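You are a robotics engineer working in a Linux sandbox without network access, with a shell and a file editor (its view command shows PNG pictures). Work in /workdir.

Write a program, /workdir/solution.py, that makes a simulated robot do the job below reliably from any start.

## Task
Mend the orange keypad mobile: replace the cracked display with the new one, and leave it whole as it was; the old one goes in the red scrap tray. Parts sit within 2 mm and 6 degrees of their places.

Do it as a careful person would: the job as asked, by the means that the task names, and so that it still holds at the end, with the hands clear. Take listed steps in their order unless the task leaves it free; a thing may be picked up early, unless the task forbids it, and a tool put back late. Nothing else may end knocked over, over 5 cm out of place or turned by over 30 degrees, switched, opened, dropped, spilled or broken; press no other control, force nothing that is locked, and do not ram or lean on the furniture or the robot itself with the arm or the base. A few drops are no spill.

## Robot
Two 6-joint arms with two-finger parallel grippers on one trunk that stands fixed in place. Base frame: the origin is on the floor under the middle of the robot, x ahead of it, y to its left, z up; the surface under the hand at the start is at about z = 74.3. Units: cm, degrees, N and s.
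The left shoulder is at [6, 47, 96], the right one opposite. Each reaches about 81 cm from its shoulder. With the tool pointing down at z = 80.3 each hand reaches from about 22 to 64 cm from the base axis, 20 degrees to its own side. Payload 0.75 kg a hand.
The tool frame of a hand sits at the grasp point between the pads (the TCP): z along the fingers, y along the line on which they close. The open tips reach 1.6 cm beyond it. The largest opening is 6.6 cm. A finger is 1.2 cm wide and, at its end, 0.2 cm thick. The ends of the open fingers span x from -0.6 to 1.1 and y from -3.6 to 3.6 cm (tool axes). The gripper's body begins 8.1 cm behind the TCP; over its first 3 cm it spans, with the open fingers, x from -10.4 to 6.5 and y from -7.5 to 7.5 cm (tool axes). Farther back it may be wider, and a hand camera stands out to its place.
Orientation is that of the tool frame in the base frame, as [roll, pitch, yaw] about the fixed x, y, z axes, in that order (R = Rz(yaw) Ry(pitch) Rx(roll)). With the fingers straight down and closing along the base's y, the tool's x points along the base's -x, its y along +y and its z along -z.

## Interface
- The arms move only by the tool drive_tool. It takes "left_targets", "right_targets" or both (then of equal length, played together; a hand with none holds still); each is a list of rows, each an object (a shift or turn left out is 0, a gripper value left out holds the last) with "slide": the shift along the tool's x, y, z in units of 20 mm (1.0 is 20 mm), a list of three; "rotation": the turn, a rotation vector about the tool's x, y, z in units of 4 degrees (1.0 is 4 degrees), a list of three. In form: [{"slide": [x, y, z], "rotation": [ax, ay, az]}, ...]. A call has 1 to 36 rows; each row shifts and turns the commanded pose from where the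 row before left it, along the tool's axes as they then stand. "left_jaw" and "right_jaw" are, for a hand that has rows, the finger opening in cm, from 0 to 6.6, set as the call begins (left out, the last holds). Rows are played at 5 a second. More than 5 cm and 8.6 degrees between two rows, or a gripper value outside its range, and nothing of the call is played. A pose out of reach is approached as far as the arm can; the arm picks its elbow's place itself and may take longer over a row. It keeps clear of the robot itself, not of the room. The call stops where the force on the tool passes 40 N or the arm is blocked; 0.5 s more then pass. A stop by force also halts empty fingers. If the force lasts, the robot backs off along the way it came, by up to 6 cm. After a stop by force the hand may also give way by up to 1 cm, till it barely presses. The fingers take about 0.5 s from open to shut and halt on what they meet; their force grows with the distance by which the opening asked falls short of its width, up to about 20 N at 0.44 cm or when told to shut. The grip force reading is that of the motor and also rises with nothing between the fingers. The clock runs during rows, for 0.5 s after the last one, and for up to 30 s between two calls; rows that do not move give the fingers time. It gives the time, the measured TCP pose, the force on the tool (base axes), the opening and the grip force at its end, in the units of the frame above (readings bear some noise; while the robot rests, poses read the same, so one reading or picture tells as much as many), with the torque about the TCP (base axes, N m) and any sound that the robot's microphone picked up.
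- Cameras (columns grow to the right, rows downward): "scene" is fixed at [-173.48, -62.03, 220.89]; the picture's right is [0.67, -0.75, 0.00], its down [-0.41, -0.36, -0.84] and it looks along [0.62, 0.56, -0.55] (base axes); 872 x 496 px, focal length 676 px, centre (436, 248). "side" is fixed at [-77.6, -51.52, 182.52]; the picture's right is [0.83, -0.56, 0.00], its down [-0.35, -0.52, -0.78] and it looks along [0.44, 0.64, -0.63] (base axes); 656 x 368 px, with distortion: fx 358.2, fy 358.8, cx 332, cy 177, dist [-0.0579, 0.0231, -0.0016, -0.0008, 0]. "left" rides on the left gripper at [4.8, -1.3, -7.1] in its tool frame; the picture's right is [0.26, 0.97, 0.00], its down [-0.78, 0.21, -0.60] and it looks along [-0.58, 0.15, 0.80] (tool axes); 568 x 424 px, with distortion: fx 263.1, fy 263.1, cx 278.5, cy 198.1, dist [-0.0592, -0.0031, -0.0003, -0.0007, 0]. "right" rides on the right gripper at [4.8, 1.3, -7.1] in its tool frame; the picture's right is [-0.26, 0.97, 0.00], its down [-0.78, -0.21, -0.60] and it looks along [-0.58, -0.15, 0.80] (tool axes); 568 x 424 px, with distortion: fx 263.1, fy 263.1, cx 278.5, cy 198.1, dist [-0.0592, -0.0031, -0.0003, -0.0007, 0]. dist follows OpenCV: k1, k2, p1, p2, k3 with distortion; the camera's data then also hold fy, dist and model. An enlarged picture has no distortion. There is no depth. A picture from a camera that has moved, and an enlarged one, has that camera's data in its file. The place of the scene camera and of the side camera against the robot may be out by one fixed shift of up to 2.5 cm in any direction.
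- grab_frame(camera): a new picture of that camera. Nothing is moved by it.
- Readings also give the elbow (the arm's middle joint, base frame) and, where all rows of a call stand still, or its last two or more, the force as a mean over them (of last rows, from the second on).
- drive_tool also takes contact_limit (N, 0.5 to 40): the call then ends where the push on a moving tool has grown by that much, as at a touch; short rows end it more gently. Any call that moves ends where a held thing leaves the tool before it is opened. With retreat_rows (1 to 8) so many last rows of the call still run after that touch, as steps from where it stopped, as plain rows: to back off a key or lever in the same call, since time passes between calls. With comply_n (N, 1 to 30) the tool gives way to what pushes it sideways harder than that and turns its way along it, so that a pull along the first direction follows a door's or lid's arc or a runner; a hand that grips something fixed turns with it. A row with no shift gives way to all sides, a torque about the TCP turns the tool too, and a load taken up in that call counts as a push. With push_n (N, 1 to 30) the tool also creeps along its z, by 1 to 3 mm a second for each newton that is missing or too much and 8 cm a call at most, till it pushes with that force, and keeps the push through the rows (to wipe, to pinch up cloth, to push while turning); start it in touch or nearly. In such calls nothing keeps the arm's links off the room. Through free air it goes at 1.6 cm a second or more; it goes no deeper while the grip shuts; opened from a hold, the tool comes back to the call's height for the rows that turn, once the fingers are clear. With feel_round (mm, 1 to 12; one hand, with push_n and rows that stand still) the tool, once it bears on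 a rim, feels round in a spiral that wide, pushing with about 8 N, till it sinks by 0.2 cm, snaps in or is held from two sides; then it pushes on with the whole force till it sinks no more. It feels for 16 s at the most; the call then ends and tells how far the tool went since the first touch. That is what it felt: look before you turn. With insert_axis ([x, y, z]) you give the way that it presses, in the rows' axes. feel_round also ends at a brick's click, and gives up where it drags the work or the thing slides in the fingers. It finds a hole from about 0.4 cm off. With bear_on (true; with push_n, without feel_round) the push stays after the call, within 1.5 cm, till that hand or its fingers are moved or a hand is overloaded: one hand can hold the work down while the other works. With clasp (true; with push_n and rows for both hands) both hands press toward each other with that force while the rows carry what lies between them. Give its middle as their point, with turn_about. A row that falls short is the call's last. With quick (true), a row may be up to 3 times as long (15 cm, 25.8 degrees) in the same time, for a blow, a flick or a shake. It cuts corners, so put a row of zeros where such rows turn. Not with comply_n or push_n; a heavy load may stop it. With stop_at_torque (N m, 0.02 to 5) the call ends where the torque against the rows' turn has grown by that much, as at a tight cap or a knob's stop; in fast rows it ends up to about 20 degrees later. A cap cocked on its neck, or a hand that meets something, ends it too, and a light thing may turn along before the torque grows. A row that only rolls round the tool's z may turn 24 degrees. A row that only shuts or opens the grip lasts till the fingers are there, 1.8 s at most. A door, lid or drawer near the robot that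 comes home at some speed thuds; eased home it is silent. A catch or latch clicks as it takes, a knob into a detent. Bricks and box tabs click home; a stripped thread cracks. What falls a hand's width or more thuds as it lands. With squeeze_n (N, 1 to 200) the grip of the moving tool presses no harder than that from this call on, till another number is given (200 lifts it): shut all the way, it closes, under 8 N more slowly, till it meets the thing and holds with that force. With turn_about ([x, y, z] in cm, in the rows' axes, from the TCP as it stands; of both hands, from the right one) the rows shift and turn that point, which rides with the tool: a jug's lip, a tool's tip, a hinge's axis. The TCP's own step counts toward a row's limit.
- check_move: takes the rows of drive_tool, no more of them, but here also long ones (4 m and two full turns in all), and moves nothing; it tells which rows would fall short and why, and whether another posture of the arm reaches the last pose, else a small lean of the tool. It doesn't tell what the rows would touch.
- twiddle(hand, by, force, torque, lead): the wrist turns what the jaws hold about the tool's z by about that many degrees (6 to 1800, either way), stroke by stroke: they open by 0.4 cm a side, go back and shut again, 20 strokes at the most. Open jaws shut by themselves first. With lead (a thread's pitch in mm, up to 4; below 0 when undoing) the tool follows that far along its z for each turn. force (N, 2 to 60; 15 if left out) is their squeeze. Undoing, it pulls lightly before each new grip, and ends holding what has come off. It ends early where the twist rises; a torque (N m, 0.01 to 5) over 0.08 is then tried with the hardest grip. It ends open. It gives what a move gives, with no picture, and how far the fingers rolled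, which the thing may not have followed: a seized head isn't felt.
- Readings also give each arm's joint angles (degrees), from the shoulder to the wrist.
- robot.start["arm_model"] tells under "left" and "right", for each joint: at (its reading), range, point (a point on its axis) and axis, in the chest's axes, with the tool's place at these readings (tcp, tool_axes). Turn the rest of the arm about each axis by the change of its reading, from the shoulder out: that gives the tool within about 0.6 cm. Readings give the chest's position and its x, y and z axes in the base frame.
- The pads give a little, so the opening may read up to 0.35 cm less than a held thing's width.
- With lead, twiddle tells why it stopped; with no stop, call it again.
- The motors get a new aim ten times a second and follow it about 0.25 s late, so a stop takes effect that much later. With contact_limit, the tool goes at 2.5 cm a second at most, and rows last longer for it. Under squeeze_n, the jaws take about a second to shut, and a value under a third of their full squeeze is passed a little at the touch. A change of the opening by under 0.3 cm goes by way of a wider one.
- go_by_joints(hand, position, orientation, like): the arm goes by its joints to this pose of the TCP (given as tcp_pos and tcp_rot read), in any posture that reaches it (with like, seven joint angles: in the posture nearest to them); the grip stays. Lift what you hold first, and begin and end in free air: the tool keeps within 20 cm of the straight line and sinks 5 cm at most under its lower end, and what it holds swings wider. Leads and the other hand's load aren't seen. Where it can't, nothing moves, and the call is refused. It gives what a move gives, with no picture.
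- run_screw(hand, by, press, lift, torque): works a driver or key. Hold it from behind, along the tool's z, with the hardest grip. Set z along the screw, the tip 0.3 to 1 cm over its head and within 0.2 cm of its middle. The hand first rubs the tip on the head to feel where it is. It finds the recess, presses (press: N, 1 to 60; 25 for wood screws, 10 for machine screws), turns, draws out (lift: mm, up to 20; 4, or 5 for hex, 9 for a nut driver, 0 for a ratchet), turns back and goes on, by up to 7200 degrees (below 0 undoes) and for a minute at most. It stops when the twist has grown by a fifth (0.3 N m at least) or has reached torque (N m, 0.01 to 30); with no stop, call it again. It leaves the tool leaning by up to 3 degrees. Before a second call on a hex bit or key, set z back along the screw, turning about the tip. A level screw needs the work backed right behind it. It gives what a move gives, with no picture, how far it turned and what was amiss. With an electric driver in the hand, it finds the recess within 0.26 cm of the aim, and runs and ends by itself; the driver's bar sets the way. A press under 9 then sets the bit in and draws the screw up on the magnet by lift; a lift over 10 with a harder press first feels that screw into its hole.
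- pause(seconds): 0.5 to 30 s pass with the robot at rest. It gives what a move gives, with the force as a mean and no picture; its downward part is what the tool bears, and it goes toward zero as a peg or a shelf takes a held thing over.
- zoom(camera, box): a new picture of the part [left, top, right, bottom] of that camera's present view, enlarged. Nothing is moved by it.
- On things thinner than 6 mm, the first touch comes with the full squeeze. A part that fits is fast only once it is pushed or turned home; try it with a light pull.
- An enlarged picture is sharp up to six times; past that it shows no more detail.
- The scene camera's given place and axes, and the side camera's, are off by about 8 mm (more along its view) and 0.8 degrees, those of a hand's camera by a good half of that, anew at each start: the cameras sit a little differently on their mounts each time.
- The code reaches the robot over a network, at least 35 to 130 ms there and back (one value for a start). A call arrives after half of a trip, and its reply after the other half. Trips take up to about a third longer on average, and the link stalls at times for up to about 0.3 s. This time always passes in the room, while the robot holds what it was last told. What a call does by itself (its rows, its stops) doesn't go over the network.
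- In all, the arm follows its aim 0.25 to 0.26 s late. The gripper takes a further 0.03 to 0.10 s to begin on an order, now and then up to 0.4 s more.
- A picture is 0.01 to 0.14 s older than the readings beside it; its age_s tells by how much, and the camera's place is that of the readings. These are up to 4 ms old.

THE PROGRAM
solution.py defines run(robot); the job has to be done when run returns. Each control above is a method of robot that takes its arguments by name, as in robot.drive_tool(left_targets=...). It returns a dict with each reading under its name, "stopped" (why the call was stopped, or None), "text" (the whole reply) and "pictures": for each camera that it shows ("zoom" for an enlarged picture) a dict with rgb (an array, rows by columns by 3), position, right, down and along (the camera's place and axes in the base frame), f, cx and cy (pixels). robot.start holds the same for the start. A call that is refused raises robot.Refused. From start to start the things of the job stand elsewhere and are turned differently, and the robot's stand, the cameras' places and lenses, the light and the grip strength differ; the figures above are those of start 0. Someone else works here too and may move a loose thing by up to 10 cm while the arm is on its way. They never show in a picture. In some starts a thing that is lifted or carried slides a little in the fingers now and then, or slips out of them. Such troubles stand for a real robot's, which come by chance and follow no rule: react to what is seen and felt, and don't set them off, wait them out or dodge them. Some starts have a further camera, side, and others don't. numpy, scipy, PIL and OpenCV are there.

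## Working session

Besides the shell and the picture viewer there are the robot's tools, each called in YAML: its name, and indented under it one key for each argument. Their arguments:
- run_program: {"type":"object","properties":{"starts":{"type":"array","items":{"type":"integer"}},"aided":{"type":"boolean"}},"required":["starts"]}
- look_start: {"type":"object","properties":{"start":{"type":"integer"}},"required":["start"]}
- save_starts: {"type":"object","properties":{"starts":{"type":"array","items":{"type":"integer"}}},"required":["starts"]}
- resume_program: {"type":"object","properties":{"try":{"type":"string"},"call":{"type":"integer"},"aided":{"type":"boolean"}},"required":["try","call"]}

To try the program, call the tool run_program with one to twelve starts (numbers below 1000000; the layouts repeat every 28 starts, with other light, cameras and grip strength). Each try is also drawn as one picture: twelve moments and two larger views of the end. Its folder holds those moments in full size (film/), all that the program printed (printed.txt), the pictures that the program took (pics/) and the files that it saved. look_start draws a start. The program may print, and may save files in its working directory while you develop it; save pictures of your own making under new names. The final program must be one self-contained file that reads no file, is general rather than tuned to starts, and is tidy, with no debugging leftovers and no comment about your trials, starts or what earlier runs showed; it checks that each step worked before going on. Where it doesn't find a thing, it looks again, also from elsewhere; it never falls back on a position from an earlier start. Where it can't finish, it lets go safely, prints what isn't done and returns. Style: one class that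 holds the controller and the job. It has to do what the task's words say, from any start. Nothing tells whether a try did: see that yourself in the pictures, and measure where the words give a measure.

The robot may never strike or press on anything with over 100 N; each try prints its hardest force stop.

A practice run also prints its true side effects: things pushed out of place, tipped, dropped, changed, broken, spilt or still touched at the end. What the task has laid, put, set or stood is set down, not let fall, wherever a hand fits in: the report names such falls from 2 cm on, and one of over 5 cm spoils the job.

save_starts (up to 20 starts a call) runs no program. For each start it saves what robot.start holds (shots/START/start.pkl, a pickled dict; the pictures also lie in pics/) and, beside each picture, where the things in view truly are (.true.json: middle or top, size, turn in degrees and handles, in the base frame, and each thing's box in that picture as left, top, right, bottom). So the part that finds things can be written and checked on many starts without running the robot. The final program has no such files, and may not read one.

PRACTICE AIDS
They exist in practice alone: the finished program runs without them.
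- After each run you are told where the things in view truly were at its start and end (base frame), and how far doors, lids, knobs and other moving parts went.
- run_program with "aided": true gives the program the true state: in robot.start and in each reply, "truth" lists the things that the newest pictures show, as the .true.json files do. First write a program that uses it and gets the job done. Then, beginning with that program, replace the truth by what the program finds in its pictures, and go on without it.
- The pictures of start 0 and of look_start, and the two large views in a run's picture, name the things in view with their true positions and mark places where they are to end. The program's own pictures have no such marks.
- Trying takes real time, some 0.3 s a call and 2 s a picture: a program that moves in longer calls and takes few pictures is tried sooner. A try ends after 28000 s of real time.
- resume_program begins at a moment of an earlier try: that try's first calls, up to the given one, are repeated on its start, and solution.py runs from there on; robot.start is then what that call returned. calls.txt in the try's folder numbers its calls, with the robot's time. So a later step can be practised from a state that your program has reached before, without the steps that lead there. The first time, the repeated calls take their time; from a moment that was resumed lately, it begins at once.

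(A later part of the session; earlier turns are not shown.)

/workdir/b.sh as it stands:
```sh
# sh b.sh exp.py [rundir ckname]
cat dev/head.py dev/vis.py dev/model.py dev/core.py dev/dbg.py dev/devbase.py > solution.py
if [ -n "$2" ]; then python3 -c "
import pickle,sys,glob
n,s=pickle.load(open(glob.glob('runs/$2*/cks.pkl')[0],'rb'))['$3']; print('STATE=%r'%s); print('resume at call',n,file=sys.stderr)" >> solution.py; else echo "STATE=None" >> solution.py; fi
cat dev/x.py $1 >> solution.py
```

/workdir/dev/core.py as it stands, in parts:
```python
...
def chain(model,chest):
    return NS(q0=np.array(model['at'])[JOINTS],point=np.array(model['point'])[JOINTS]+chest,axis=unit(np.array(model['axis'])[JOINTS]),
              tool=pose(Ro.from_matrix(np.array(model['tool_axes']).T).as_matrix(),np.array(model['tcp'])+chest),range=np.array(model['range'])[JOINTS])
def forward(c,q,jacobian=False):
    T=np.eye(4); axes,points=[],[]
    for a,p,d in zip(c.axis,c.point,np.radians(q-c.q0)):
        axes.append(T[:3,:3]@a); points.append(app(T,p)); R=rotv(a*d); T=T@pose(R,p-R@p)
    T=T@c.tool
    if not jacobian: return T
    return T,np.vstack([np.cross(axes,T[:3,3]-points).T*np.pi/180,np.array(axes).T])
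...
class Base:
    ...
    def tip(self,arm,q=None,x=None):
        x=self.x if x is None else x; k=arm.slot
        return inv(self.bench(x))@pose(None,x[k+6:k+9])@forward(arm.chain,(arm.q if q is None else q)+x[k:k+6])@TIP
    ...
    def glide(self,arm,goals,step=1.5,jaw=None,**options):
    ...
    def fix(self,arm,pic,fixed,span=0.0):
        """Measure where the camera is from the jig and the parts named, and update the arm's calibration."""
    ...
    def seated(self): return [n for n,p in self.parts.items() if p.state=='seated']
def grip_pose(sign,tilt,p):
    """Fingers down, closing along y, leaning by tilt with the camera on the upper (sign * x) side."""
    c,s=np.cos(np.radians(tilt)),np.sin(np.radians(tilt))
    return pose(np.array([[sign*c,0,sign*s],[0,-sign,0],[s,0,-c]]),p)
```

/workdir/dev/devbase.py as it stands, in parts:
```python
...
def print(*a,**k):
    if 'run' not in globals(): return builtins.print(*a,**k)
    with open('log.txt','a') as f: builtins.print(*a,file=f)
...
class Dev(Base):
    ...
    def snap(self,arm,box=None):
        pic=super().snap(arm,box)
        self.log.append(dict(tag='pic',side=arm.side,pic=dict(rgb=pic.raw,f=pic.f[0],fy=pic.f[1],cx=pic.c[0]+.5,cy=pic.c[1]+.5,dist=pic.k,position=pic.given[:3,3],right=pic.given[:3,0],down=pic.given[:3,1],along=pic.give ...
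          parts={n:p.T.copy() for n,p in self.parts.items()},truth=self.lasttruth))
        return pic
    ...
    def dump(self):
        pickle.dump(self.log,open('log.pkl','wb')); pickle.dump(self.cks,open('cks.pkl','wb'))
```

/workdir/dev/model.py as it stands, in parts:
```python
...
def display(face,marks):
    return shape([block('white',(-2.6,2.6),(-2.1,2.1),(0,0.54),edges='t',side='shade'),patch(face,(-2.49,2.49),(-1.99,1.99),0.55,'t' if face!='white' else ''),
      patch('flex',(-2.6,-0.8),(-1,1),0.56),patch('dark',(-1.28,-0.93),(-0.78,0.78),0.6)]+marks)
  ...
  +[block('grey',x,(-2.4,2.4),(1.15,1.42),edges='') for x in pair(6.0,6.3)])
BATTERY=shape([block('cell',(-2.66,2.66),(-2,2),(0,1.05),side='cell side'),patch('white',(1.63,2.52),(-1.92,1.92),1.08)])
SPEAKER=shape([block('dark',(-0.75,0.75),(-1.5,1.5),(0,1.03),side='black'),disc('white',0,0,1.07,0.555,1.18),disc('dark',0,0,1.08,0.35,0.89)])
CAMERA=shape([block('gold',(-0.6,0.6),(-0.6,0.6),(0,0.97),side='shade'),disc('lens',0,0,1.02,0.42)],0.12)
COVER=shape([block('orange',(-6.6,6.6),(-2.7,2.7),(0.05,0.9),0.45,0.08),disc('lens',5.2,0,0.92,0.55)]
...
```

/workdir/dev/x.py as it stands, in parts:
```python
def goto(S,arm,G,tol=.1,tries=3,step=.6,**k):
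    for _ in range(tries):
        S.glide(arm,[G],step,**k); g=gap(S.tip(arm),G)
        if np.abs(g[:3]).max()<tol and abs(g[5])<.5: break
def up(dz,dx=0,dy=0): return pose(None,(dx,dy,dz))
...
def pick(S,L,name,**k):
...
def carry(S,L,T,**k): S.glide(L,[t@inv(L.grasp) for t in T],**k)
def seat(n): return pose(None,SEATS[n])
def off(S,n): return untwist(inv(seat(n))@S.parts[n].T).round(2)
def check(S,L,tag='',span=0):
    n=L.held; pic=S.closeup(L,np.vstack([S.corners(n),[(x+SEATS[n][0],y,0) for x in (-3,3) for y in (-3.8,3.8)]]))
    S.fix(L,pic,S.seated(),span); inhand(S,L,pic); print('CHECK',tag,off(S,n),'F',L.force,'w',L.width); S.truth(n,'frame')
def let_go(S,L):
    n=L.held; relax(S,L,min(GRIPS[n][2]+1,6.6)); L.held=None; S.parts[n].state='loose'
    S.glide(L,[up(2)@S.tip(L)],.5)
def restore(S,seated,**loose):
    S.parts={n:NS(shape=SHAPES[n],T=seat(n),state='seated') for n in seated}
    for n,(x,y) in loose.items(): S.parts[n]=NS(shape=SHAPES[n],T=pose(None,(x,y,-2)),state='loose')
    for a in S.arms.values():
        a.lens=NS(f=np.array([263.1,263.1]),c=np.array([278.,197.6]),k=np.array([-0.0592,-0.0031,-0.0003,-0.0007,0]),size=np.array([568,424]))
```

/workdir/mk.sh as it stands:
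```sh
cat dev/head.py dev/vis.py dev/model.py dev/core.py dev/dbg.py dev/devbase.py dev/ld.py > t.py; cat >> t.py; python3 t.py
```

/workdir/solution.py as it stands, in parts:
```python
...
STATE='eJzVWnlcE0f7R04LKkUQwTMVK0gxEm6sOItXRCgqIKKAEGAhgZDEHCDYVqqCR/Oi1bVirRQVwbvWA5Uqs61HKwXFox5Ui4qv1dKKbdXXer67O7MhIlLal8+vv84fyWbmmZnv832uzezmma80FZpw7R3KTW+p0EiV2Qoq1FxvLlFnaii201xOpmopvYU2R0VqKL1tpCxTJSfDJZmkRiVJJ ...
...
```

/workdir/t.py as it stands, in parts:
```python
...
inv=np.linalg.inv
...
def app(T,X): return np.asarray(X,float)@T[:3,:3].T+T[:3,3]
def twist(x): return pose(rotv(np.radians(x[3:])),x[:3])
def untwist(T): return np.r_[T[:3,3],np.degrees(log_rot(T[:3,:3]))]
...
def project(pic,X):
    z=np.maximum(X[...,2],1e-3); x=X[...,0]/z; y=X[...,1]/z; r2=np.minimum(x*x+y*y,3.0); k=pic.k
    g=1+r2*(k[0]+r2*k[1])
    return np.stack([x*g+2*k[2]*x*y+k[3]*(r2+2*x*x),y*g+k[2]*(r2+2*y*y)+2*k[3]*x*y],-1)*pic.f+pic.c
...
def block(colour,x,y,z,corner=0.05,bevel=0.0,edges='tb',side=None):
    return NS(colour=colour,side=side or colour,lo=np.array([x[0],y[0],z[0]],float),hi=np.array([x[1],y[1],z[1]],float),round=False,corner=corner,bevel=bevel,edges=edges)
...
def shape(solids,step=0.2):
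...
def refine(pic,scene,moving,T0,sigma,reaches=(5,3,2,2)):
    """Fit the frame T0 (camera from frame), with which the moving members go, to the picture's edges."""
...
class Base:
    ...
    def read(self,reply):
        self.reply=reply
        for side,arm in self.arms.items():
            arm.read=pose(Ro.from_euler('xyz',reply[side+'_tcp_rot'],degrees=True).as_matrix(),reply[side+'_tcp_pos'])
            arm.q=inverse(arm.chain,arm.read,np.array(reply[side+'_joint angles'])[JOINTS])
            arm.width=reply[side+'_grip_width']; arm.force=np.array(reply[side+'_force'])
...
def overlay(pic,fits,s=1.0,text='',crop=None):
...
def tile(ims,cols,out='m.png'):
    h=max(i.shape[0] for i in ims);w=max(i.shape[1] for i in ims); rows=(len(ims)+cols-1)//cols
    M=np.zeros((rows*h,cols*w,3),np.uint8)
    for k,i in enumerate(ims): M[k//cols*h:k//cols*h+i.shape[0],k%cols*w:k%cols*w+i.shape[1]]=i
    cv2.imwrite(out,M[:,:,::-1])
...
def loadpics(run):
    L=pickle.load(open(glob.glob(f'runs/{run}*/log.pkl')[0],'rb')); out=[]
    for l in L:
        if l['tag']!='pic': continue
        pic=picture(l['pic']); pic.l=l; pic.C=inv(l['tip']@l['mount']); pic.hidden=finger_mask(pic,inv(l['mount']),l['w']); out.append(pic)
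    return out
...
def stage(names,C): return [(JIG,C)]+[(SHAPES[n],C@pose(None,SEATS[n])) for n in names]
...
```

```bash
cd /workdir && cat runs/019*/log.txt | cut -c1-420
```

```text
fix left share 0.80 n 538 jump [-0.04 -0.01 -0.06 -0.04  0.05  0.05] tip [ 0.91 -0.06  3.73]
fix left share 0.83 n 283 jump [ 0.02  0.02  0.05 -0.03 -0.06 -0.02] tip [-2.92  0.24  3.78]
   see battery share 0.62 n 84 at [-2.83  0.01  0.97  0.01  0.17 -0.3 ] jump [-0.01  0.01 -0.03  0.01  0.17 -0.3 ]
shut t=39.9 tip [-2.79 -0.01  1.67] w 3.92 20.3 F [-1.   0.2 -0.4] e [-0.  -1.2 -0.6 -0.1  0.   0.1]
   see battery share 0.66 n 78 at [-2.83 -0.02  2.16 -0.66  1.23  0.36] jump [-0.01 -0.05  0.03 -0.46  0.78  0.75]
   grasp off nominal [-0.05 -0.04  0.05 -0.46  1.08  0.76]
fix left share 0.95 n 148 jump [-0.01  0.01  0.01 -0.02  0.    0.  ] tip [-2.8   0.02  2.84]
   see battery share 0.67 n 80 at [-2.85 -0.02  2.17 -0.9   1.27  0.41] jump [-0.   -0.01 -0.   -0.22  0.05  0.04]
   grasp off nominal [-0.05 -0.04  0.05 -0.68  1.12  0.8 ]
CHECK hover [-0.03 -0.02  1.17 -0.9   1.27  0.41] F [ 0.9 -1.  -4.2] w 3.92
   T battery -2.8,0.0 z2.2..3.3 y0 t0 | frame 0.0,0.0 z0.3..1.8 y0 t0
=== straight 0.12 0
above [ 0.09  0.04  0.72  0.19  0.09 -0.06]
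  cmd 0.4 [ 0.23 -0.03  0.39  0.19 -0.4  -0.14] [-0.5  0.1  0.5]
  cmd 0 [ 0.23 -0.03  0.35  0.19 -0.4  -0.14] [-3.8  4.1  4.6]
  cmd -0.5 [ 0.55  0.11  0.36  0.55 -0.91  0.58] [-11.6   9.6  14.1]
fix left share 0.89 n 93 jump [ 0.03 -0.04  0.02 -0.07 -0.03  0.02] tip [-2.21  0.1   2.05]
   see battery share 0.66 n 78 at [-2.24  0.07  1.37  0.39 -0.71  0.59] jump [-0.   -0.   -0.01 -0.08  0.23 -0.01]
   grasp off nominal [-0.05 -0.05  0.04 -0.76  1.35  0.79]
CHECK pressed [ 0.58  0.07  0.37  0.39 -0.71  0.59] F [-11.6   9.6  14.1] w 3.92
   T battery -2.3,0.1 z1.3..2.6 y0 t2 | frame 0.0,0.0 z0.3..1.8 y0 t0
=== straight 0 0.12
above [-0.12  0.24  0.68  0.25  0.19 -0.18]
  cmd 0.4 [ 0.04  0.2   0.45  0.05 -0.2  -0.13] [1.  0.1 1.8]
  cmd 0 [ 0.13  0.3   0.37  0.43 -0.6  -0.2 ] [-1.1  1.4 12.5]
  cmd -0.5 [ 0.14  0.36  0.38  0.63 -0.61 -0.55] [-6.6  8.  13.5]
fix left share 0.92 n 110 jump [-0.02  0.   -0.01 -0.03  0.   -0.  ] tip [-2.67  0.39  2.04]
   see battery share 0.62 n 75 at [-2.72  0.37  1.37  0.77 -0.02 -0.85] jump [-0.02  0.01  0.    0.16  0.59 -0.3 ]
   grasp off nominal [-0.07 -0.04  0.04 -0.6   1.94  0.48]
CHECK pressed [ 0.1   0.37  0.37  0.77 -0.02 -0.85] F [-6.6  8.  13.5] w 3.92
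   T battery -2.7,0.4 z1.3..2.6 y-1 t2 | frame 0.0,0.0 z0.3..1.8 y0 t0
=== straight -0.15 -0.15
above [-0.17 -0.2   0.7  -0.21  0.01 -0.23]
  cmd 0.4 [-0.06 -0.07  0.33  0.17 -0.09 -0.01] [ 0.9 -1.3  1.4]
  cmd 0 [-0.08 -0.09  0.06  0.17 -0.09  0.2 ] [ 0.4 -1.   2.1]
  cmd -0.5 [ 0.03  0.02  0.05  0.45 -0.49  0.19] [-2.4  2.6  9.7]
fix left share 0.94 n 98 jump [ 0.01  0.02 -0.01  0.   -0.03 -0.  ] tip [-2.74  0.06  1.72]
   see battery share 0.70 n 83 at [-2.79  0.03  1.06  0.47  0.35  0.37] jump [-0.01 -0.    0.01  0.01  0.87  0.18]
   grasp off nominal [-0.08 -0.04  0.06 -0.59  2.81  0.65]
CHECK pressed [0.03 0.03 0.06 0.47 0.35 0.37] F [-2.4  2.6  9.7] w 3.92
   T battery -2.8,0.0 z1.0..2.2 y0 t2 | frame 0.0,0.0 z0.3..1.8 y0 t0
=== feel 0.15 0.1
above [ 0.18  0.07  0.61 -0.11 -0.24 -0.02]
  ! 78.2 stopped in row 3 (left hand): it sank and bears again, or is held from two sides; the commanded pose is now the measured one ['the left tool went since the first touch: [0.01, -0.11, -0.19]', 'stopped in row 3 (left hand): it sank and bears again, or is held from two sides; the commanded pose is now the measured one']
 t=78.2 tip [-2.37  0.1   1.82] w 3.92 20.6 F [ 0.8 -0.3  2. ] e [0. 0. 0. 0. 0. 0.]
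fix left share 0.84 n 82 jump [ 0.01 -0.02  0.02 -0.03 -0.02  0.02] tip [-2.36  0.09  1.84]
   see battery share 0.62 n 74 at [-2.37  0.04  1.16 -0.75 -3.55  0.36] jump [ 0.03 -0.   -0.01 -0.32 -2.7  -0.07]
   grasp off nominal [-0.05 -0.04  0.04 -0.9   0.1   0.61]
CHECK felt [ 0.45  0.04  0.16 -0.75 -3.55  0.36] F [ 0.8 -0.3  2. ] w 3.92
   T battery -2.4,0.1 z1.0..2.5 y0 t5 | frame 0.0,0.0 z0.3..1.8 y0 t0
up t=80.0 tip [-2.15  0.31  3.96] w 3.92 19.8 F [-0.6 -1.1 -4.4] e [-0.1 -1.1 -0.8  0.1  0.2  0.3]
=== feel -0.1 -0.15
above [ 0.22  0.19  1.61  0.88 -0.95  0.04]
  ! 101.6 stopped in row 3 (left hand): it sank and bears again, or is held from two sides; the commanded pose is now the measured one ['the left tool went since the first touch: [0.1, 0.26, -0.18]', 'stopped in row 3 (left hand): it sank and bears again, or is held from two sides; the commanded pose is now the measured one']
 t=101.6 tip [-2.72  0.48  1.9 ] w 3.92 20.1 F [ 1.4 -0.3  1.9] e [0. 0. 0. 0. 0. 0.]
fix left share 0.84 n 98 jump [-0.01 -0.   -0.02 -0.02 -0.    0.  ] tip [-2.73  0.47  1.89]
   see battery share 0.63 n 76 at [-2.77  0.46  1.21  1.08 -0.55 -2.52] jump [-0.01 -0.    0.01 -0.25  1.09 -0.14]
   grasp off nominal [-0.05 -0.05  0.05 -1.16  1.19  0.46]
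CHECK felt [ 0.05  0.46  0.21  1.08 -0.55 -2.52] F [ 1.4 -0.3  1.9] w 3.92
   T battery -2.8,0.5 z1.2..2.5 y-3 t4 | frame 0.0,0.0 z0.3..1.8 y0 t0
up t=103.5 tip [-2.52  0.9   4.01] w 3.92 20.2 F [ 0.  -0.4 -3.4] e [ 0.1 -1.4 -0.2 -0.1 -0.2 -0.1]
```

```bash
cd /workdir && sh mk.sh <<'E'
import glob
for run in ('017_start0','019_start0','016_start1','016_start3','016_start5'):
    st=pickle.load(open(f"shots/{run.split('start')[1]}/start.pkl",'rb')); c=chain(st['arm_model']['left'],np.array([0,0,96.]))
    L=[l for l in pickle.load(open(f'runs/{run}/log.pkl','rb')) if l['tag']=='play']
    E=[];T=[]
    for l in L:
        A,J=forward(c,l['q'],True); J=J.copy(); J[:3]*=180/np.pi/100
        w=np.r_[l['r']['left_force'],l['r']['left_moment']]; T.append(J.T@w); E.append(l['qc']-l['q'])
    E=np.array(E);T=np.array(T); print(run,len(E))
    for j in range(6):
        A=np.c_[E[:,j],np.ones(len(E))]; w=np.ones(len(E))
        for _ in range(5):
            x=np.linalg.lstsq(A*w[:,None],T[:,j]*w,rcond=None)[0]; r=T[:,j]-A@x; w=1/(1+(r/(2*np.median(np.abs(r))))**2)
        print('  j',j,'K %.3f Nm/deg  e0 %.2f  resid %.3f  e range'%(-x[0],-x[1]/x[0],np.median(np.abs(r))),np.percentile(E[:,j],[2,10,50,90,98]).round(2))
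print(L[-1]['q'], (J[:3]*100*np.pi/180).round(3))
E
```

```text
(no output)
```

```bash
cd /workdir && tail -5 log.txt; rm log.txt; sed -i "s/if 'run' not in globals(): return/if 'STATE' not in globals(): return/" dev/devbase.py; python3 - <<'E'
s=open('t.py').read().replace("if 'run' not in globals()","if 'STATE' not in globals()"); exec(s)
E
```

```text
  j 4 K 0.131 Nm/deg  e0 -1.24  resid 0.310  e range [-0.45 -0.41 -0.22  0.23  0.53]
  j 5 K -0.030 Nm/deg  e0 0.00  resid 0.014  e range [-0.8  -0.42  0.11  0.46  0.5 ]
[ 37.772  50.487  61.247   9.526  60.605 123.615] [[-0.655 -0.223 -0.423 -0.169 -0.29  -0.   ]
 [-0.763  0.173  0.328 -0.248  0.189  0.   ]
 [-0.    -1.004 -0.534  0.046 -0.044 -0.   ]]
017_start0 85
  j 0 K 0.181 Nm/deg  e0 0.17  resid 0.231  e range [-0.28 -0.17  0.02  0.17  0.31]
  j 1 K 0.266 Nm/deg  e0 0.56  resid 0.716  e range [-3.07 -2.71 -1.31 -0.3  -0.2 ]
  j 2 K 1.823 Nm/deg  e0 -0.15  resid 0.616  e range [-1.42 -1.01 -0.21  0.65  1.13]
  j 3 K -0.016 Nm/deg  e0 0.14  resid 0.080  e range [-0.58 -0.45 -0.04  0.32  0.69]
  j 4 K 0.086 Nm/deg  e0 1.70  resid 1.167  e range [-0.94 -0.8  -0.15  0.33  0.6 ]
  j 5 K -0.034 Nm/deg  e0 0.08  resid 0.015  e range [-0.48 -0.37  0.14  0.56  0.65]
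019_start0 35
  j 0 K 0.412 Nm/deg  e0 -0.11  resid 0.208  e range [-0.23 -0.14 -0.    0.22  0.28]
  j 1 K 0.819 Nm/deg  e0 -1.05  resid 0.701  e range [-2.44 -2.35 -0.52  0.52  0.64]
  j 2 K 1.864 Nm/deg  e0 -0.46  resid 0.586  e range [-1.13 -0.88 -0.27  0.14  0.24]
  j 3 K 0.145 Nm/deg  e0 -0.24  resid 0.070  e range [-0.56 -0.41 -0.02  0.33  0.42]
  j 4 K -1.152 Nm/deg  e0 -0.00  resid 0.556  e range [-0.56 -0.46  0.    0.3   0.39]
  j 5 K -0.023 Nm/deg  e0 0.13  resid 0.013  e range [-0.5  -0.24  0.11  0.5   0.81]
016_start1 26
  j 0 K 0.239 Nm/deg  e0 0.34  resid 0.185  e range [-0.27 -0.14 -0.02  0.1   0.12]
  j 1 K 1.078 Nm/deg  e0 -0.96  resid 0.288  e range [-2.49 -2.41 -1.78 -0.14 -0.02]
  j 2 K 1.867 Nm/deg  e0 -0.51  resid 0.177  e range [-1.56 -0.97 -0.63 -0.13  0.05]
  j 3 K -0.143 Nm/deg  e0 -0.07  resid 0.041  e range [-0.23 -0.15 -0.06  0.39  0.54]
  j 4 K 1.124 Nm/deg  e0 -0.33  resid 0.130  e range [-0.43 -0.29 -0.15  0.12  0.48]
  j 5 K 0.006 Nm/deg  e0 2.92  resid 0.018  e range [-0.63 -0.33  0.15  0.29  0.33]
016_start3 26
  j 0 K 0.112 Nm/deg  e0 -0.30  resid 0.131  e range [-0.11 -0.1  -0.01  0.21  0.26]
  j 1 K 1.115 Nm/deg  e0 -0.70  resid 0.229  e range [-2.21 -2.19 -1.31 -0.1  -0.02]
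  j 2 K 1.789 Nm/deg  e0 -0.17  resid 0.212  e range [-0.91 -0.73 -0.45  0.06  0.24]
  j 3 K -0.045 Nm/deg  e0 0.67  resid 0.050  e range [-0.38 -0.26  0.09  0.35  0.64]
  j 4 K 0.265 Nm/deg  e0 -0.90  resid 0.133  e range [-0.64 -0.53 -0.17  0.07  0.22]
  j 5 K -0.024 Nm/deg  e0 -0.20  resid 0.012  e range [-0.54 -0.19 -0.03  0.2   0.62]
016_start5 27
  j 0 K 1.501 Nm/deg  e0 -0.08  resid 0.139  e range [-0.2  -0.09  0.02  0.09  0.17]
  j 1 K 0.776 Nm/deg  e0 -0.89  resid 0.496  e range [-2.64 -2.55 -1.37 -0.14 -0.07]
  j 2 K 1.547 Nm/deg  e0 -0.16  resid 0.393  e range [-1.36 -1.12 -0.4   0.05  0.19]
  j 3 K 0.022 Nm/deg  e0 -1.73  resid 0.044  e range [-0.36 -0.3  -0.08  0.25  0.67]
  j 4 K 0.131 Nm/deg  e0 -1.24  resid 0.310  e range [-0.45 -0.41 -0.22  0.23  0.53]
  j 5 K -0.030 Nm/deg  e0 0.00  resid 0.014  e range [-0.8  -0.42  0.11  0.46  0.5 ]
[ 37.772  50.487  61.247   9.526  60.605 123.615] [[-0.655 -0.223 -0.423 -0.169 -0.29  -0.   ]
 [-0.763  0.173  0.328 -0.248  0.189  0.   ]
 [-0.    -1.004 -0.534  0.046 -0.044 -0.   ]]
```

```bash
cd /workdir && sh mk.sh <<'E'
import glob
for rn in ('017_start0','019_start0','016_start1','016_start3','016_start5','015_start0'):
    st=pickle.load(open(f"shots/{rn.split('start')[1]}/start.pkl",'rb')); c=chain(st['arm_model']['left'],np.array([0,0,96.]))
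    L=[l for l in pickle.load(open(f'runs/{rn}/log.pkl','rb')) if l['tag']=='play' and 'measured' not in l['r']['text']]
    for wm in (0,.01,.03,.1,.3,1):
        A=[];b=[]
        for l in L:
            _,J=forward(c,l['q'],True); J=J.copy(); J[:3]*=180/np.pi/100
            W=np.r_[1,1,1,wm,wm,wm]; M=(np.linalg.pinv((J*W[:,None]).T,1e-9)*W[:,None])
            if wm: M=inv(J@J.T+np.diag([0,0,0,1,1,1])*(1/wm-1))@J
            e=l['qc']-l['q']; A.append(np.c_[-M[:3]*e,M[:3][:,1:3]]); b.append(l['r']['left_force'])
        A=np.vstack(A); b=np.concatenate(b); w=np.ones(len(b))
        for _ in range(5):
            x=np.linalg.lstsq(A*w[:,None],b*w,rcond=None)[0]; r=b-A@x; w=1/(1+(r/(3*np.median(np.abs(r))))**2)
        if rn[:3]=='017' or wm in(0,1): print(rn,wm,'K',x[:6].round(2),'e0',(x[6:]/x[1:3]).round(2),'res',np.median(np.abs(r)).round(2))
E
```

```text
017_start0 0 K [    0.55     0.98     3.83    -0.24     3.27 -1209.76] e0 [-0.92 -0.23] res 1.1
017_start0 0.01 K [  0.42   0.97   3.82  -0.53   3.26 -23.32] e0 [-0.91 -0.23] res 1.05
017_start0 0.03 K [ 0.41  0.98  3.79 -0.49  3.26 -7.36] e0 [-0.91 -0.23] res 1.06
017_start0 0.1 K [ 0.4   0.99  3.65 -0.47  3.28 -2.22] e0 [-0.91 -0.23] res 1.04
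017_start0 0.3 K [ 0.48  1.04  3.15 -0.76  3.33 -1.08] e0 [-0.9 -0.2] res 1.0
017_start0 1 K [ 0.01  1.13  0.26  2.75 -0.19 -0.14] e0 [-1.16  0.86] res 1.26
019_start0 0 K [   0.3     1.55    2.42   -1.3     1.12 -119.3 ] e0 [-1.04 -0.37] res 1.13
019_start0 1 K [ 0.78  1.03  0.74  2.69  0.11 -0.57] e0 [-0.66 -0.08] res 0.92
016_start1 0 K [   -0.25     1.22     2.85    -0.33     2.4  -1250.74] e0 [-0.8  -0.55] res 0.64
016_start1 1 K [ 0.67  0.65  0.96  0.53 -1.43 -0.49] e0 [-0.5 -0.4] res 0.69
016_start3 0 K [   0.88    1.17    2.12   -1.64    0.89 -189.57] e0 [-0.65 -0.26] res 0.4
016_start3 1 K [0.53 0.85 0.78 0.31 0.5  0.19] e0 [-0.42  0.18] res 0.64
016_start5 0 K [  1.97   1.06   3.34   1.17   2.23 925.  ] e0 [-0.83 -0.42] res 0.72
016_start5 1 K [ 2.05  0.71  1.01  2.55 -1.7  -0.71] e0 [-0.93 -0.43] res 1.08
015_start0 0 K [  -0.74    0.12    0.65   -0.      0.53 1996.79] e0 [ 2.58 -0.09] res 1.63
015_start0 1 K [-0.17  0.1  -0.08 -0.54  0.18  0.27] e0 [ 4.   -3.93] res 1.59
```

```bash
cd /workdir && sh mk.sh <<'E'
P=loadpics('019_start0'); ims=[]
for i in (1,2,6,7):
    pic=P[i]; C=pic.C; T=pic.l['parts']['battery']; sc=stage('board frame speaker camera'.split(),C)+[(BATTERY,C@T)]
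    f=refine(pic,sc,[5],C@T,[.15,.05,.1,1,3,1],(6,4,2)); print(untwist(inv(C)@f.T).round(2),pic.f); ims.append(overlay(pic,[f],1.5))
tile(ims,2)
E
```

```text
[-2.87 -0.01  0.94  0.24  1.32 -0.11] [530.3 530.3]
[-2.83 -0.02  2.17 -0.58  1.2   0.36] [542.5 542.5]
[-2.8   0.01  1.06  0.47  0.38  0.37] [506.1 506.1]
[-2.37  0.06  1.14 -0.72 -3.53  0.34] [540.5 540.5]
```

View /workdir/m.png

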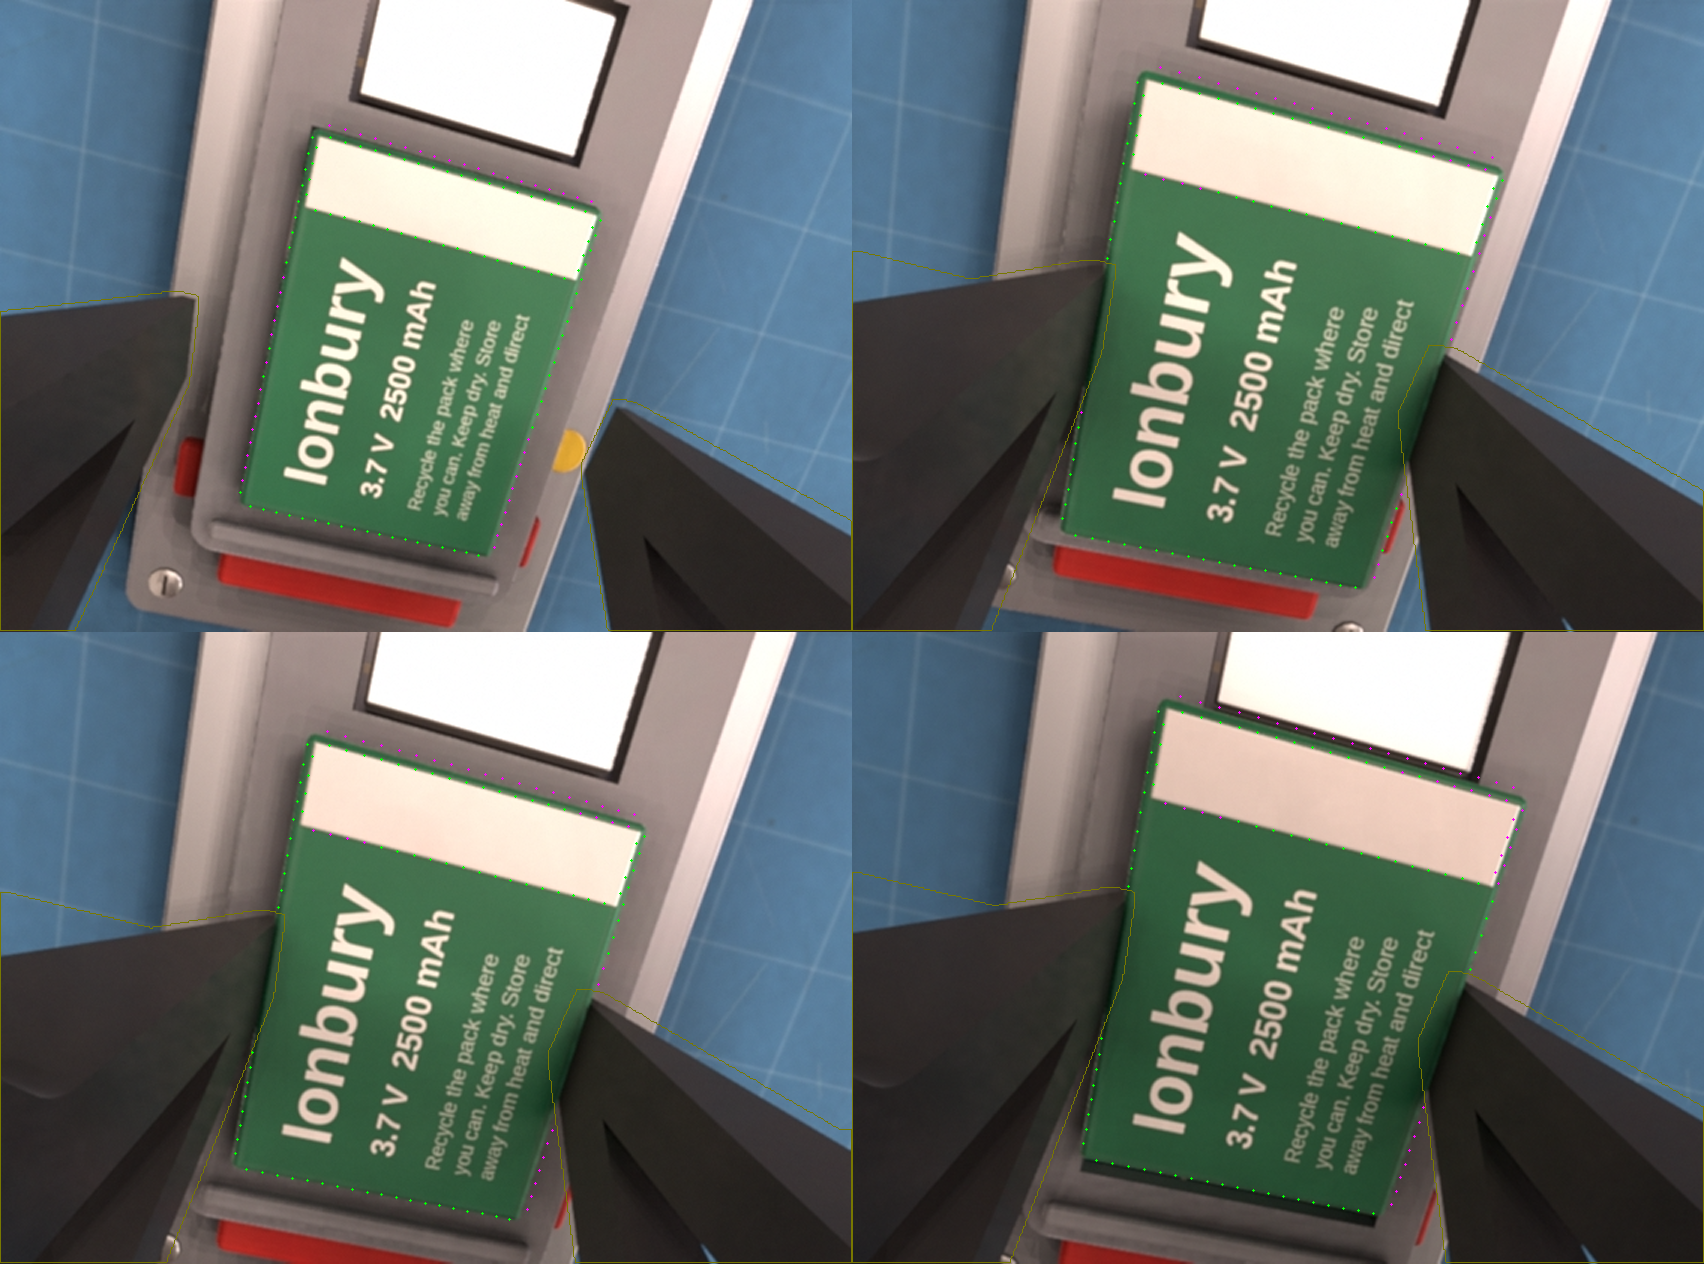

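```bash
cd /workdir && sh mk.sh <<'E'
P=loadpics('017_start0'); ims=[]
def crop(i,X,r=60):
    pic=P[i]; u,v=project(pic,app(pic.C,X)); im=cv2.getRectSubPix(pic.raw,(2*r,2*r),(float(u),float(v)))
    return (255*(cv2.resize(im,(420,420),interpolation=cv2.INTER_CUBIC)[::-1,::-1]/255.)**.6).astype(np.uint8)
ims=[crop(87,(10,-16,-1.5),70),crop(86,(9.5,-8,-1.8),70),crop(33,(-10.9,-1.9,-1.5),45),crop(32,(-11,3.2,-1.5),45),crop(24,(-10.9,-1.9,-1.5),70),crop(69,(-11,3.2,-1.5),25),crop(91,(8,-8,-1.7),70),crop(68,(0,-7,-1.4),70)]
tile(ims,4)
E
```

```text
(no output)
```

View /workdir/m.png

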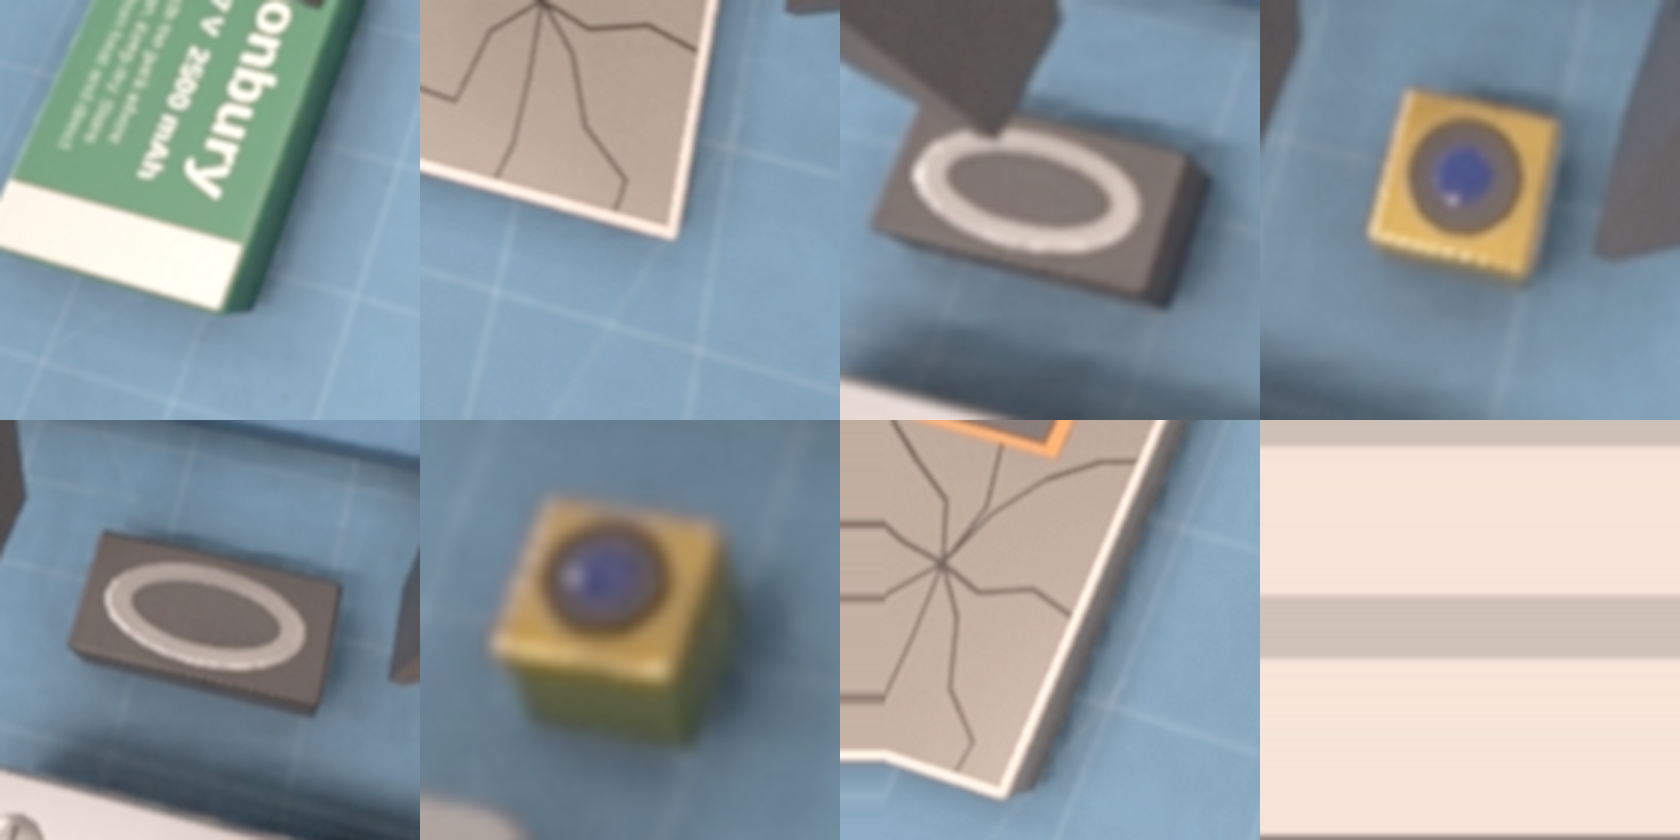

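```bash
cd /workdir && python3 - <<'E'
s=open('dev/model.py').read()
s=s.replace("block('cell',(-2.66,2.66),(-2,2),(0,1.05),side='cell side')","block('cell',(-2.66,2.66),(-2,2),(0.3,1.05),0.1,0.08,'t')")
s=s.replace("(-1.5,1.5),(0,1.03),side='black')","(-1.5,1.5),(0.3,1.03),0.05,0.04,'t')")
s=s.replace("(-0.6,0.6),(0,0.97),side='shade')","(-0.6,0.6),(0.3,0.97),0.05,0.0,'t','shade')")
s=s.replace("(-2.1,2.1),(0,0.54),edges='t',side='shade')","(-2.1,2.1),(0.15,0.54),edges='t',side='shade')")
s=s.replace("(-1.92,1.92),1.08)])","(-1.92,1.92),1.08)],0.13)")
open('dev/model.py','w').write(s)
E
cat >> dev/x.py <<'E'
def tilt(n,dx,dy,dz,roll=0,pitch=0,yaw=0): return up(dz,dx,dy)@seat(n)@twist(np.array([0,0,0,roll,pitch,yaw],float))
def circle(S,L,n,e,rim=.5,r0=.22):
    goto(S,L,tilt(n,*e,rim+.2)@inv(L.grasp),.12,2,.3); a=off(S,n)
    N=20; path=[]
    for i in range(N):
        u=i/(N-1); r=r0*min(1,u*6)*(1-.75*u); t=i*2*np.pi/7
        path.append(tilt(n,e[0]+r*np.cos(t),e[1]+r*np.sin(t),rim+.1-(rim+.15)*min(1,u*1.6)))
    carry(S,L,path+[tilt(n,*e,-.1)]); return a
def corner(S,L,n,e,rim=.5,sx=1,sy=1,pitch=4,roll=3,o=.2,over=.25):
    hx,hy=S.parts[n].shape.hi.max(0)[:2]; dip=hx*np.radians(pitch)+hy*np.radians(roll)
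    P=lambda s,z,k:tilt(n,e[0]+sx*s,e[1]+sy*s,z,-sy*roll*k,sx*pitch*k)
    goto(S,L,P(-o,rim+dip+.15,1)@inv(L.grasp),.12,2,.3); a=off(S,n)
    carry(S,L,[P(-o,rim-.1,1),P(over,rim-.25,1),P(over,.1,.5),P(over*.5,0,0),P(0,-.1,0)],step=.12); return a
E
cat > dev/e14.py <<'E'
def run(robot):
    S=Dev(robot,STATE); L=S.arms['left']; rng=np.random.default_rng(1)
    restore(S,'board frame battery speaker camera'.split(),cover=(-1.8,-16.9))
    try:
        S.glide(L,[grip_pose(1,15,(1,0,4))]); S.fix(L,S.snap(L),S.seated(),.3)
        for n,(pi,ro) in dict(battery=(3,3),speaker=(6,3),camera=(6,6)).items():
            pick(S,L,n); check(S,L,'hover',.3)
            for i in range(10):
                e=rng.uniform(-.08,.08,2)
                a=circle(S,L,n,e) if i%2 else corner(S,L,n,e,pitch=pi,roll=ro,sx=(1,-1)[i//2%2],sy=(1,-1)[i//4%2])
                print(n,'circle' if i%2 else 'corner',e.round(2),'above',a,'end',off(S,n),L.force)
                if i in (4,9): check(S,L)
                if i<9: S.glide(L,[up(.9)@S.tip(L)],.3)
            let_go(S,L); S.parts[n].state='seated'
    finally: S.dump()
E
sh b.sh dev/e14.py 016_start0 small
```

```text
resume at call 25
```

resume_program:
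  try: "016_start0"
  call: 25
  aided: true

```text
start 0: the program crashed; ended at 217 s after 106 calls; force stops 0; side effects: ph camera is still touched; picture: runs/020_start0/film.png
truly, at the start (base frame, cm): new display middle [51.1, -11.9, 75.1], turned -89.0 degrees; front shell middle [45.0, 4.0, 76.9], turned -90.0 degrees; grey middle frame middle [45.0, 4.0, 77.3], turned -90.0 degrees; orange back cover middle [45.0, 4.0, 78.2], turned -90.0 degrees; red scrap tray top [38.8, -16.1, 74.7], turned 89.0 degrees; red scrap tray middle [38.8, -16.1, 75.5], turned 89.0 degrees; white spray pump middle [28.5, -34.3, 78.7], turned -90.0 degrees; yellow cloth middle [46.0, -37.5, 75.5]; phone repair leaflet middle [71.2, -4.8, 87.3], turned -91.0 degrees
truly, at the end (base frame, cm): new display middle [51.1, -11.9, 75.1], turned -89.0 degrees; blue main board middle [45.0, 4.0, 77.4], turned -90.0 degrees; green phone battery middle [45.0, 6.8, 77.8], turned -90.0 degrees; black speaker box middle [45.0, 0.6, 77.8], turned -90.0 degrees; camera module middle [44.9, -1.2, 78.9], turned -90.0 degrees; front shell middle [45.0, 4.0, 76.9], turned -90.0 degrees; grey middle frame middle [45.0, 4.0, 77.3], turned -90.0 degrees; orange back cover middle [28.1, 5.8, 74.7], turned -90.0 degrees; red scrap tray top [38.8, -16.1, 74.7], turned 89.0 degrees; red scrap tray middle [38.8, -16.1, 75.5], turned 89.0 degrees; white spray pump middle [28.5, -34.3, 78.7], turned -90.0 degrees; phone repair leaflet middle [71.2, -4.8, 87.3], turned -91.0 degrees; yellow cloth middle [46.0, -37.5, 75.5]; white tray middle [67.8, -48.0, 75.5], turned -90.0 degrees
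Traceback (most recent call last):
  File "solution.py", line 572, in run
    a=circle(S,L,n,e) if i%2 else corner(S,L,n,e,pitch=pi,roll=ro,sx=(1,-1)[i//2%2],sy=(1,-1)[i//4%2])
                                  ~~~~~~^^^^^^^^^^^^^^^^^^^^^^^^^^^^^^^^^^^^^^^^^^^^^^^^^^^^^^^^^^^^^^
  File "solution.py", line 561, in corner
    goto(S,L,P(-o,rim+dip+.15,1)@inv(L.grasp),.12,2,.3); a=off(S,n)
    ~~~~^^^^^^^^^^^^^^^^^^^^^^^^^^^^^^^^^^^^^^^^^^^^^^^
  File "solution.py", line 518, in goto
    S.glide(arm,[G],step,**k); g=gap(S.tip(arm),G)
    ~~~~~~~^^^^^^^^^^^^^^^^^^
  File "solution.py", line 305, in glide
    if q[2]<20 or q[1]>arm.chain.range[1,1]-2: raise RuntimeError('out of reach')
                                               ^^^^^^^^^^^^^^^^^^^^^^^^^^^^^^^^^^
RuntimeError: out of reach
```

```bash
cd /workdir && grep -v "^fix\|^   see" runs/020*/log.txt | cut -c1-220
```

```text
shut t=39.9 tip [-2.92 -0.    1.66] w 3.92 20.3 F [-1.2  0.3 -0.4] e [-0.  -1.3 -0.6 -0.1 -0.1  0.1]
   grasp off nominal [ 0.02 -0.03  0.06 -0.17  1.75  0.63]
   grasp off nominal [ 0.01 -0.03  0.03 -0.27  2.64  0.59]
CHECK hover [-0.07 -0.02  1.09 -0.65  3.09  0.15] F [ 0.9 -1.  -4.2] w 3.92
   T battery -2.9,0.0 z2.1..3.2 y0 t0 | frame 0.0,0.0 z0.3..1.8 y0 t0
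  ! 47.9 None ['heard: pop']
battery corner [0.   0.07] above [-0.24 -0.19  0.9  -2.88  3.21  0.03] end [ 0.08  0.16  0.01 -0.05 -0.33  0.32] [ 2.2 -2.4 -1.9]
battery circle [-0.06  0.07] above [-0.02  0.05  0.64 -0.05 -0.14  0.1 ] end [-0.03  0.09  0.03  0.15 -0.23 -0.02] [-4.4  4.7  1.1]
battery corner [-0.03 -0.01] above [ 0.21 -0.2   0.67 -3.16 -3.16 -0.02] end [-0.08  0.16 -0.01  0.05 -0.33  0.35] [-1.3  1.8  2.6]
battery circle [ 0.05 -0.01] above [ 0.04  0.12  0.52  0.15  0.05 -0.04] end [-0.02  0.03  0.01  0.15 -0.14  0.18] [-5.1  5.1  2. ]
battery corner [ 0.01 -0.08] above [-0.17  0.14  0.93  3.26  3.1  -0.25] end [ 0.05 -0.1   0.    0.06  0.06 -0.06] [-4.9  4.3  2.6]
   grasp off nominal [-0.04 -0.02  0.04 -0.17  5.86  0.32]
CHECK  [-0.02 -0.11  0.02 -0.05  3.27 -0.26] F [-4.9  4.3  2.6] w 3.92
   T battery -2.8,-0.1 z1.0..2.1 y0 t1 | frame 0.1,-0.1 z0.3..1.8 y0 t0
battery circle [0.04 0.01] above [-0.05 -0.08  0.54 -0.15  0.04  0.08] end [ 0.04  0.12  0.16  0.32 -0.16  0.07] [-5.4  4.9  4.9]
battery corner [-0.03  0.05] above [-0.02  0.16  0.82  3.19 -2.96 -0.08] end [ 0.05  0.11  0.13  0.13 -0.06  0.09] [-6.7  5.6  5.3]
battery circle [-0.03 -0.01] above [-0.13 -0.03  0.67  0.23  0.03  0.02] end [ 0.02  0.12  0.13  0.23 -0.25  0.03] [-2.6  2.3  5. ]
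  ! 109.0 None ['heard: snap']
battery corner [-0.06 -0.02] above [-0.37 -0.21  0.8  -2.74  2.89 -0.09] end [ 0.01  0.05  0.05 -0.05 -0.05  0.03] [ 3.5 -2.7  0.1]
battery circle [-0.05 -0.04] above [-0.04  0.05  0.66  0.13 -0.16  0.18] end [-0.05  0.    0.07  0.24 -0.25 -0.06] [-5.3  5.1  3.5]
   grasp off nominal [-0.05 -0.03  0.09 -0.13  6.8   0.18]
CHECK  [-0.04 -0.01  0.13  0.31  0.66 -0.2 ] F [-5.3  5.1  3.5] w 3.92
   T battery -2.9,0.0 z1.0..2.3 y0 t2 | frame 0.0,0.0 z0.3..1.8 y0 t0
shut t=126.5 tip [ 3.32 -0.04  1.71] w 2.91 19.8 F [ 6.1 -5.2  1.7] e [ 0.1 -0.9 -1.3 -0.1  0.8  0.2]
   grasp off nominal [-0.05 -0.04 -0.07  0.12  0.97  0.21]
   grasp off nominal [-0.05 -0.04 -0.04  0.05  1.33  0.23]
CHECK hover [-0.14 -0.2   1.1   0.34  0.87 -0.03] F [ 0.4 -0.8 -4.3] w 2.91
   T speaker 3.3,-0.2 z2.2..3.2 y0 t1 | frame 0.0,0.0 z0.3..1.8 y0 t0
  ! 134.5 None ['heard: pop']
speaker corner [ 0.04 -0.04] above [-0.18 -0.27  0.7  -3.05  6.02  0.12] end [ 0.06  0.06 -0.01  0.36 -0.4  -0.08] [ 5.8 -5.6 -2.4]
  ! 141.9 None ['heard: snap']
speaker circle [-0.    0.08] above [-0.11  0.17  0.6   0.25  0.38  0.15] end [ 0.02  0.03 -0.02  0.17 -0.2  -0.24] [-6.2  6.7  2.5]
speaker corner [0.07 0.04] above [ 0.39 -0.39  0.79 -3.19 -5.99 -0.28] end [ 0.04  0.01 -0.04 -0.04 -0.2   0.1 ] [1.2 2.6 8.6]
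speaker circle [ 0.01 -0.04] above [-0.02 -0.01  0.78  0.35  0.09 -0.21] end [-0.05 -0.07  0.    0.35 -0.2   0.12] [-3.6  3.6  1.6]
speaker corner [-0.05  0.08] above [-0.14  0.14  0.74  2.88  5.87 -0.  ] end [ 0.03 -0.08 -0.04 -0.13 -0.4   0.18] [ 0.5 -0.4  4.2]
   grasp off nominal [-0.05 -0.04 -0.02 -0.02  1.87  0.15]
CHECK  [ 0.03 -0.08 -0.02  0.01  0.09  0.11] F [ 0.5 -0.4  4.2] w 2.92
   T speaker 3.5,0.0 z1.0..2.1 y0 t1 | frame 0.0,0.0 z0.3..1.8 y0 t0
speaker circle [ 0.   -0.06] above [-0.11 -0.24  0.48 -0.07  0.2  -0.42] end [ 0.01 -0.04  0.    0.21 -0.21  0.07] [-3.1  4.2  1. ]
speaker corner [0.02 0.04] above [ 0.06  0.17  0.72  2.94 -5.95  0.08] end [-0.02 -0.09  0.    0.21 -0.2  -0.03] [-5.8  7.3  2.5]
speaker circle [0.02 0.07] above [ 0.03 -0.05  0.72 -0.08 -0.11 -0.13] end [ 0.09  0.04  0.34  0.02 -0.3  -0.29] [-8.1 10.   6.5]
speaker corner [-0.07  0.  ] above [-0.35 -0.27  0.6  -3.18  6.12 -0.1 ] end [ 0.02 -0.01 -0.01  0.11 -0.4  -0.05] [ 7.3 -7.4 -1.3]
speaker circle [-0.01 -0.07] above [-0.03 -0.13  0.68  0.11  0.09 -0.07] end [ 0.   -0.06  0.    0.21 -0.3  -0.02] [-3.4  2.9  3.3]
   grasp off nominal [-0.05 -0.04 -0.01 -0.08  1.87  0.08]
CHECK  [ 0.01 -0.05 -0.    0.03 -0.3  -0.07] F [-3.4  2.9  3.3] w 2.91
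   T speaker 3.4,0.0 z1.0..2.1 y0 t2 | frame 0.0,0.0 z0.3..1.8 y0 t0
shut t=214.6 tip [ 5.2  -0.08  1.75] w 1.08 19.9 F [ 8.  -7.5  1.9] e [ 0.1 -0.8 -1.4 -0.1  1.   0. ]
   grasp off nominal [-0.06 -0.03 -0.06 -0.5   0.25 -0.1 ]
   grasp off nominal [-0.06 -0.04 -0.05 -0.47  0.15 -0.11]
CHECK hover [-0.05 -0.15  1.07 -0.17 -0.4  -0.32] F [ 2.2 -1.4 -2.7] w 1.08
   T camera 5.2,-0.1 z2.1..3.1 y0 t3 | frame 0.0,0.0 z0.3..1.8 y0 t0
```

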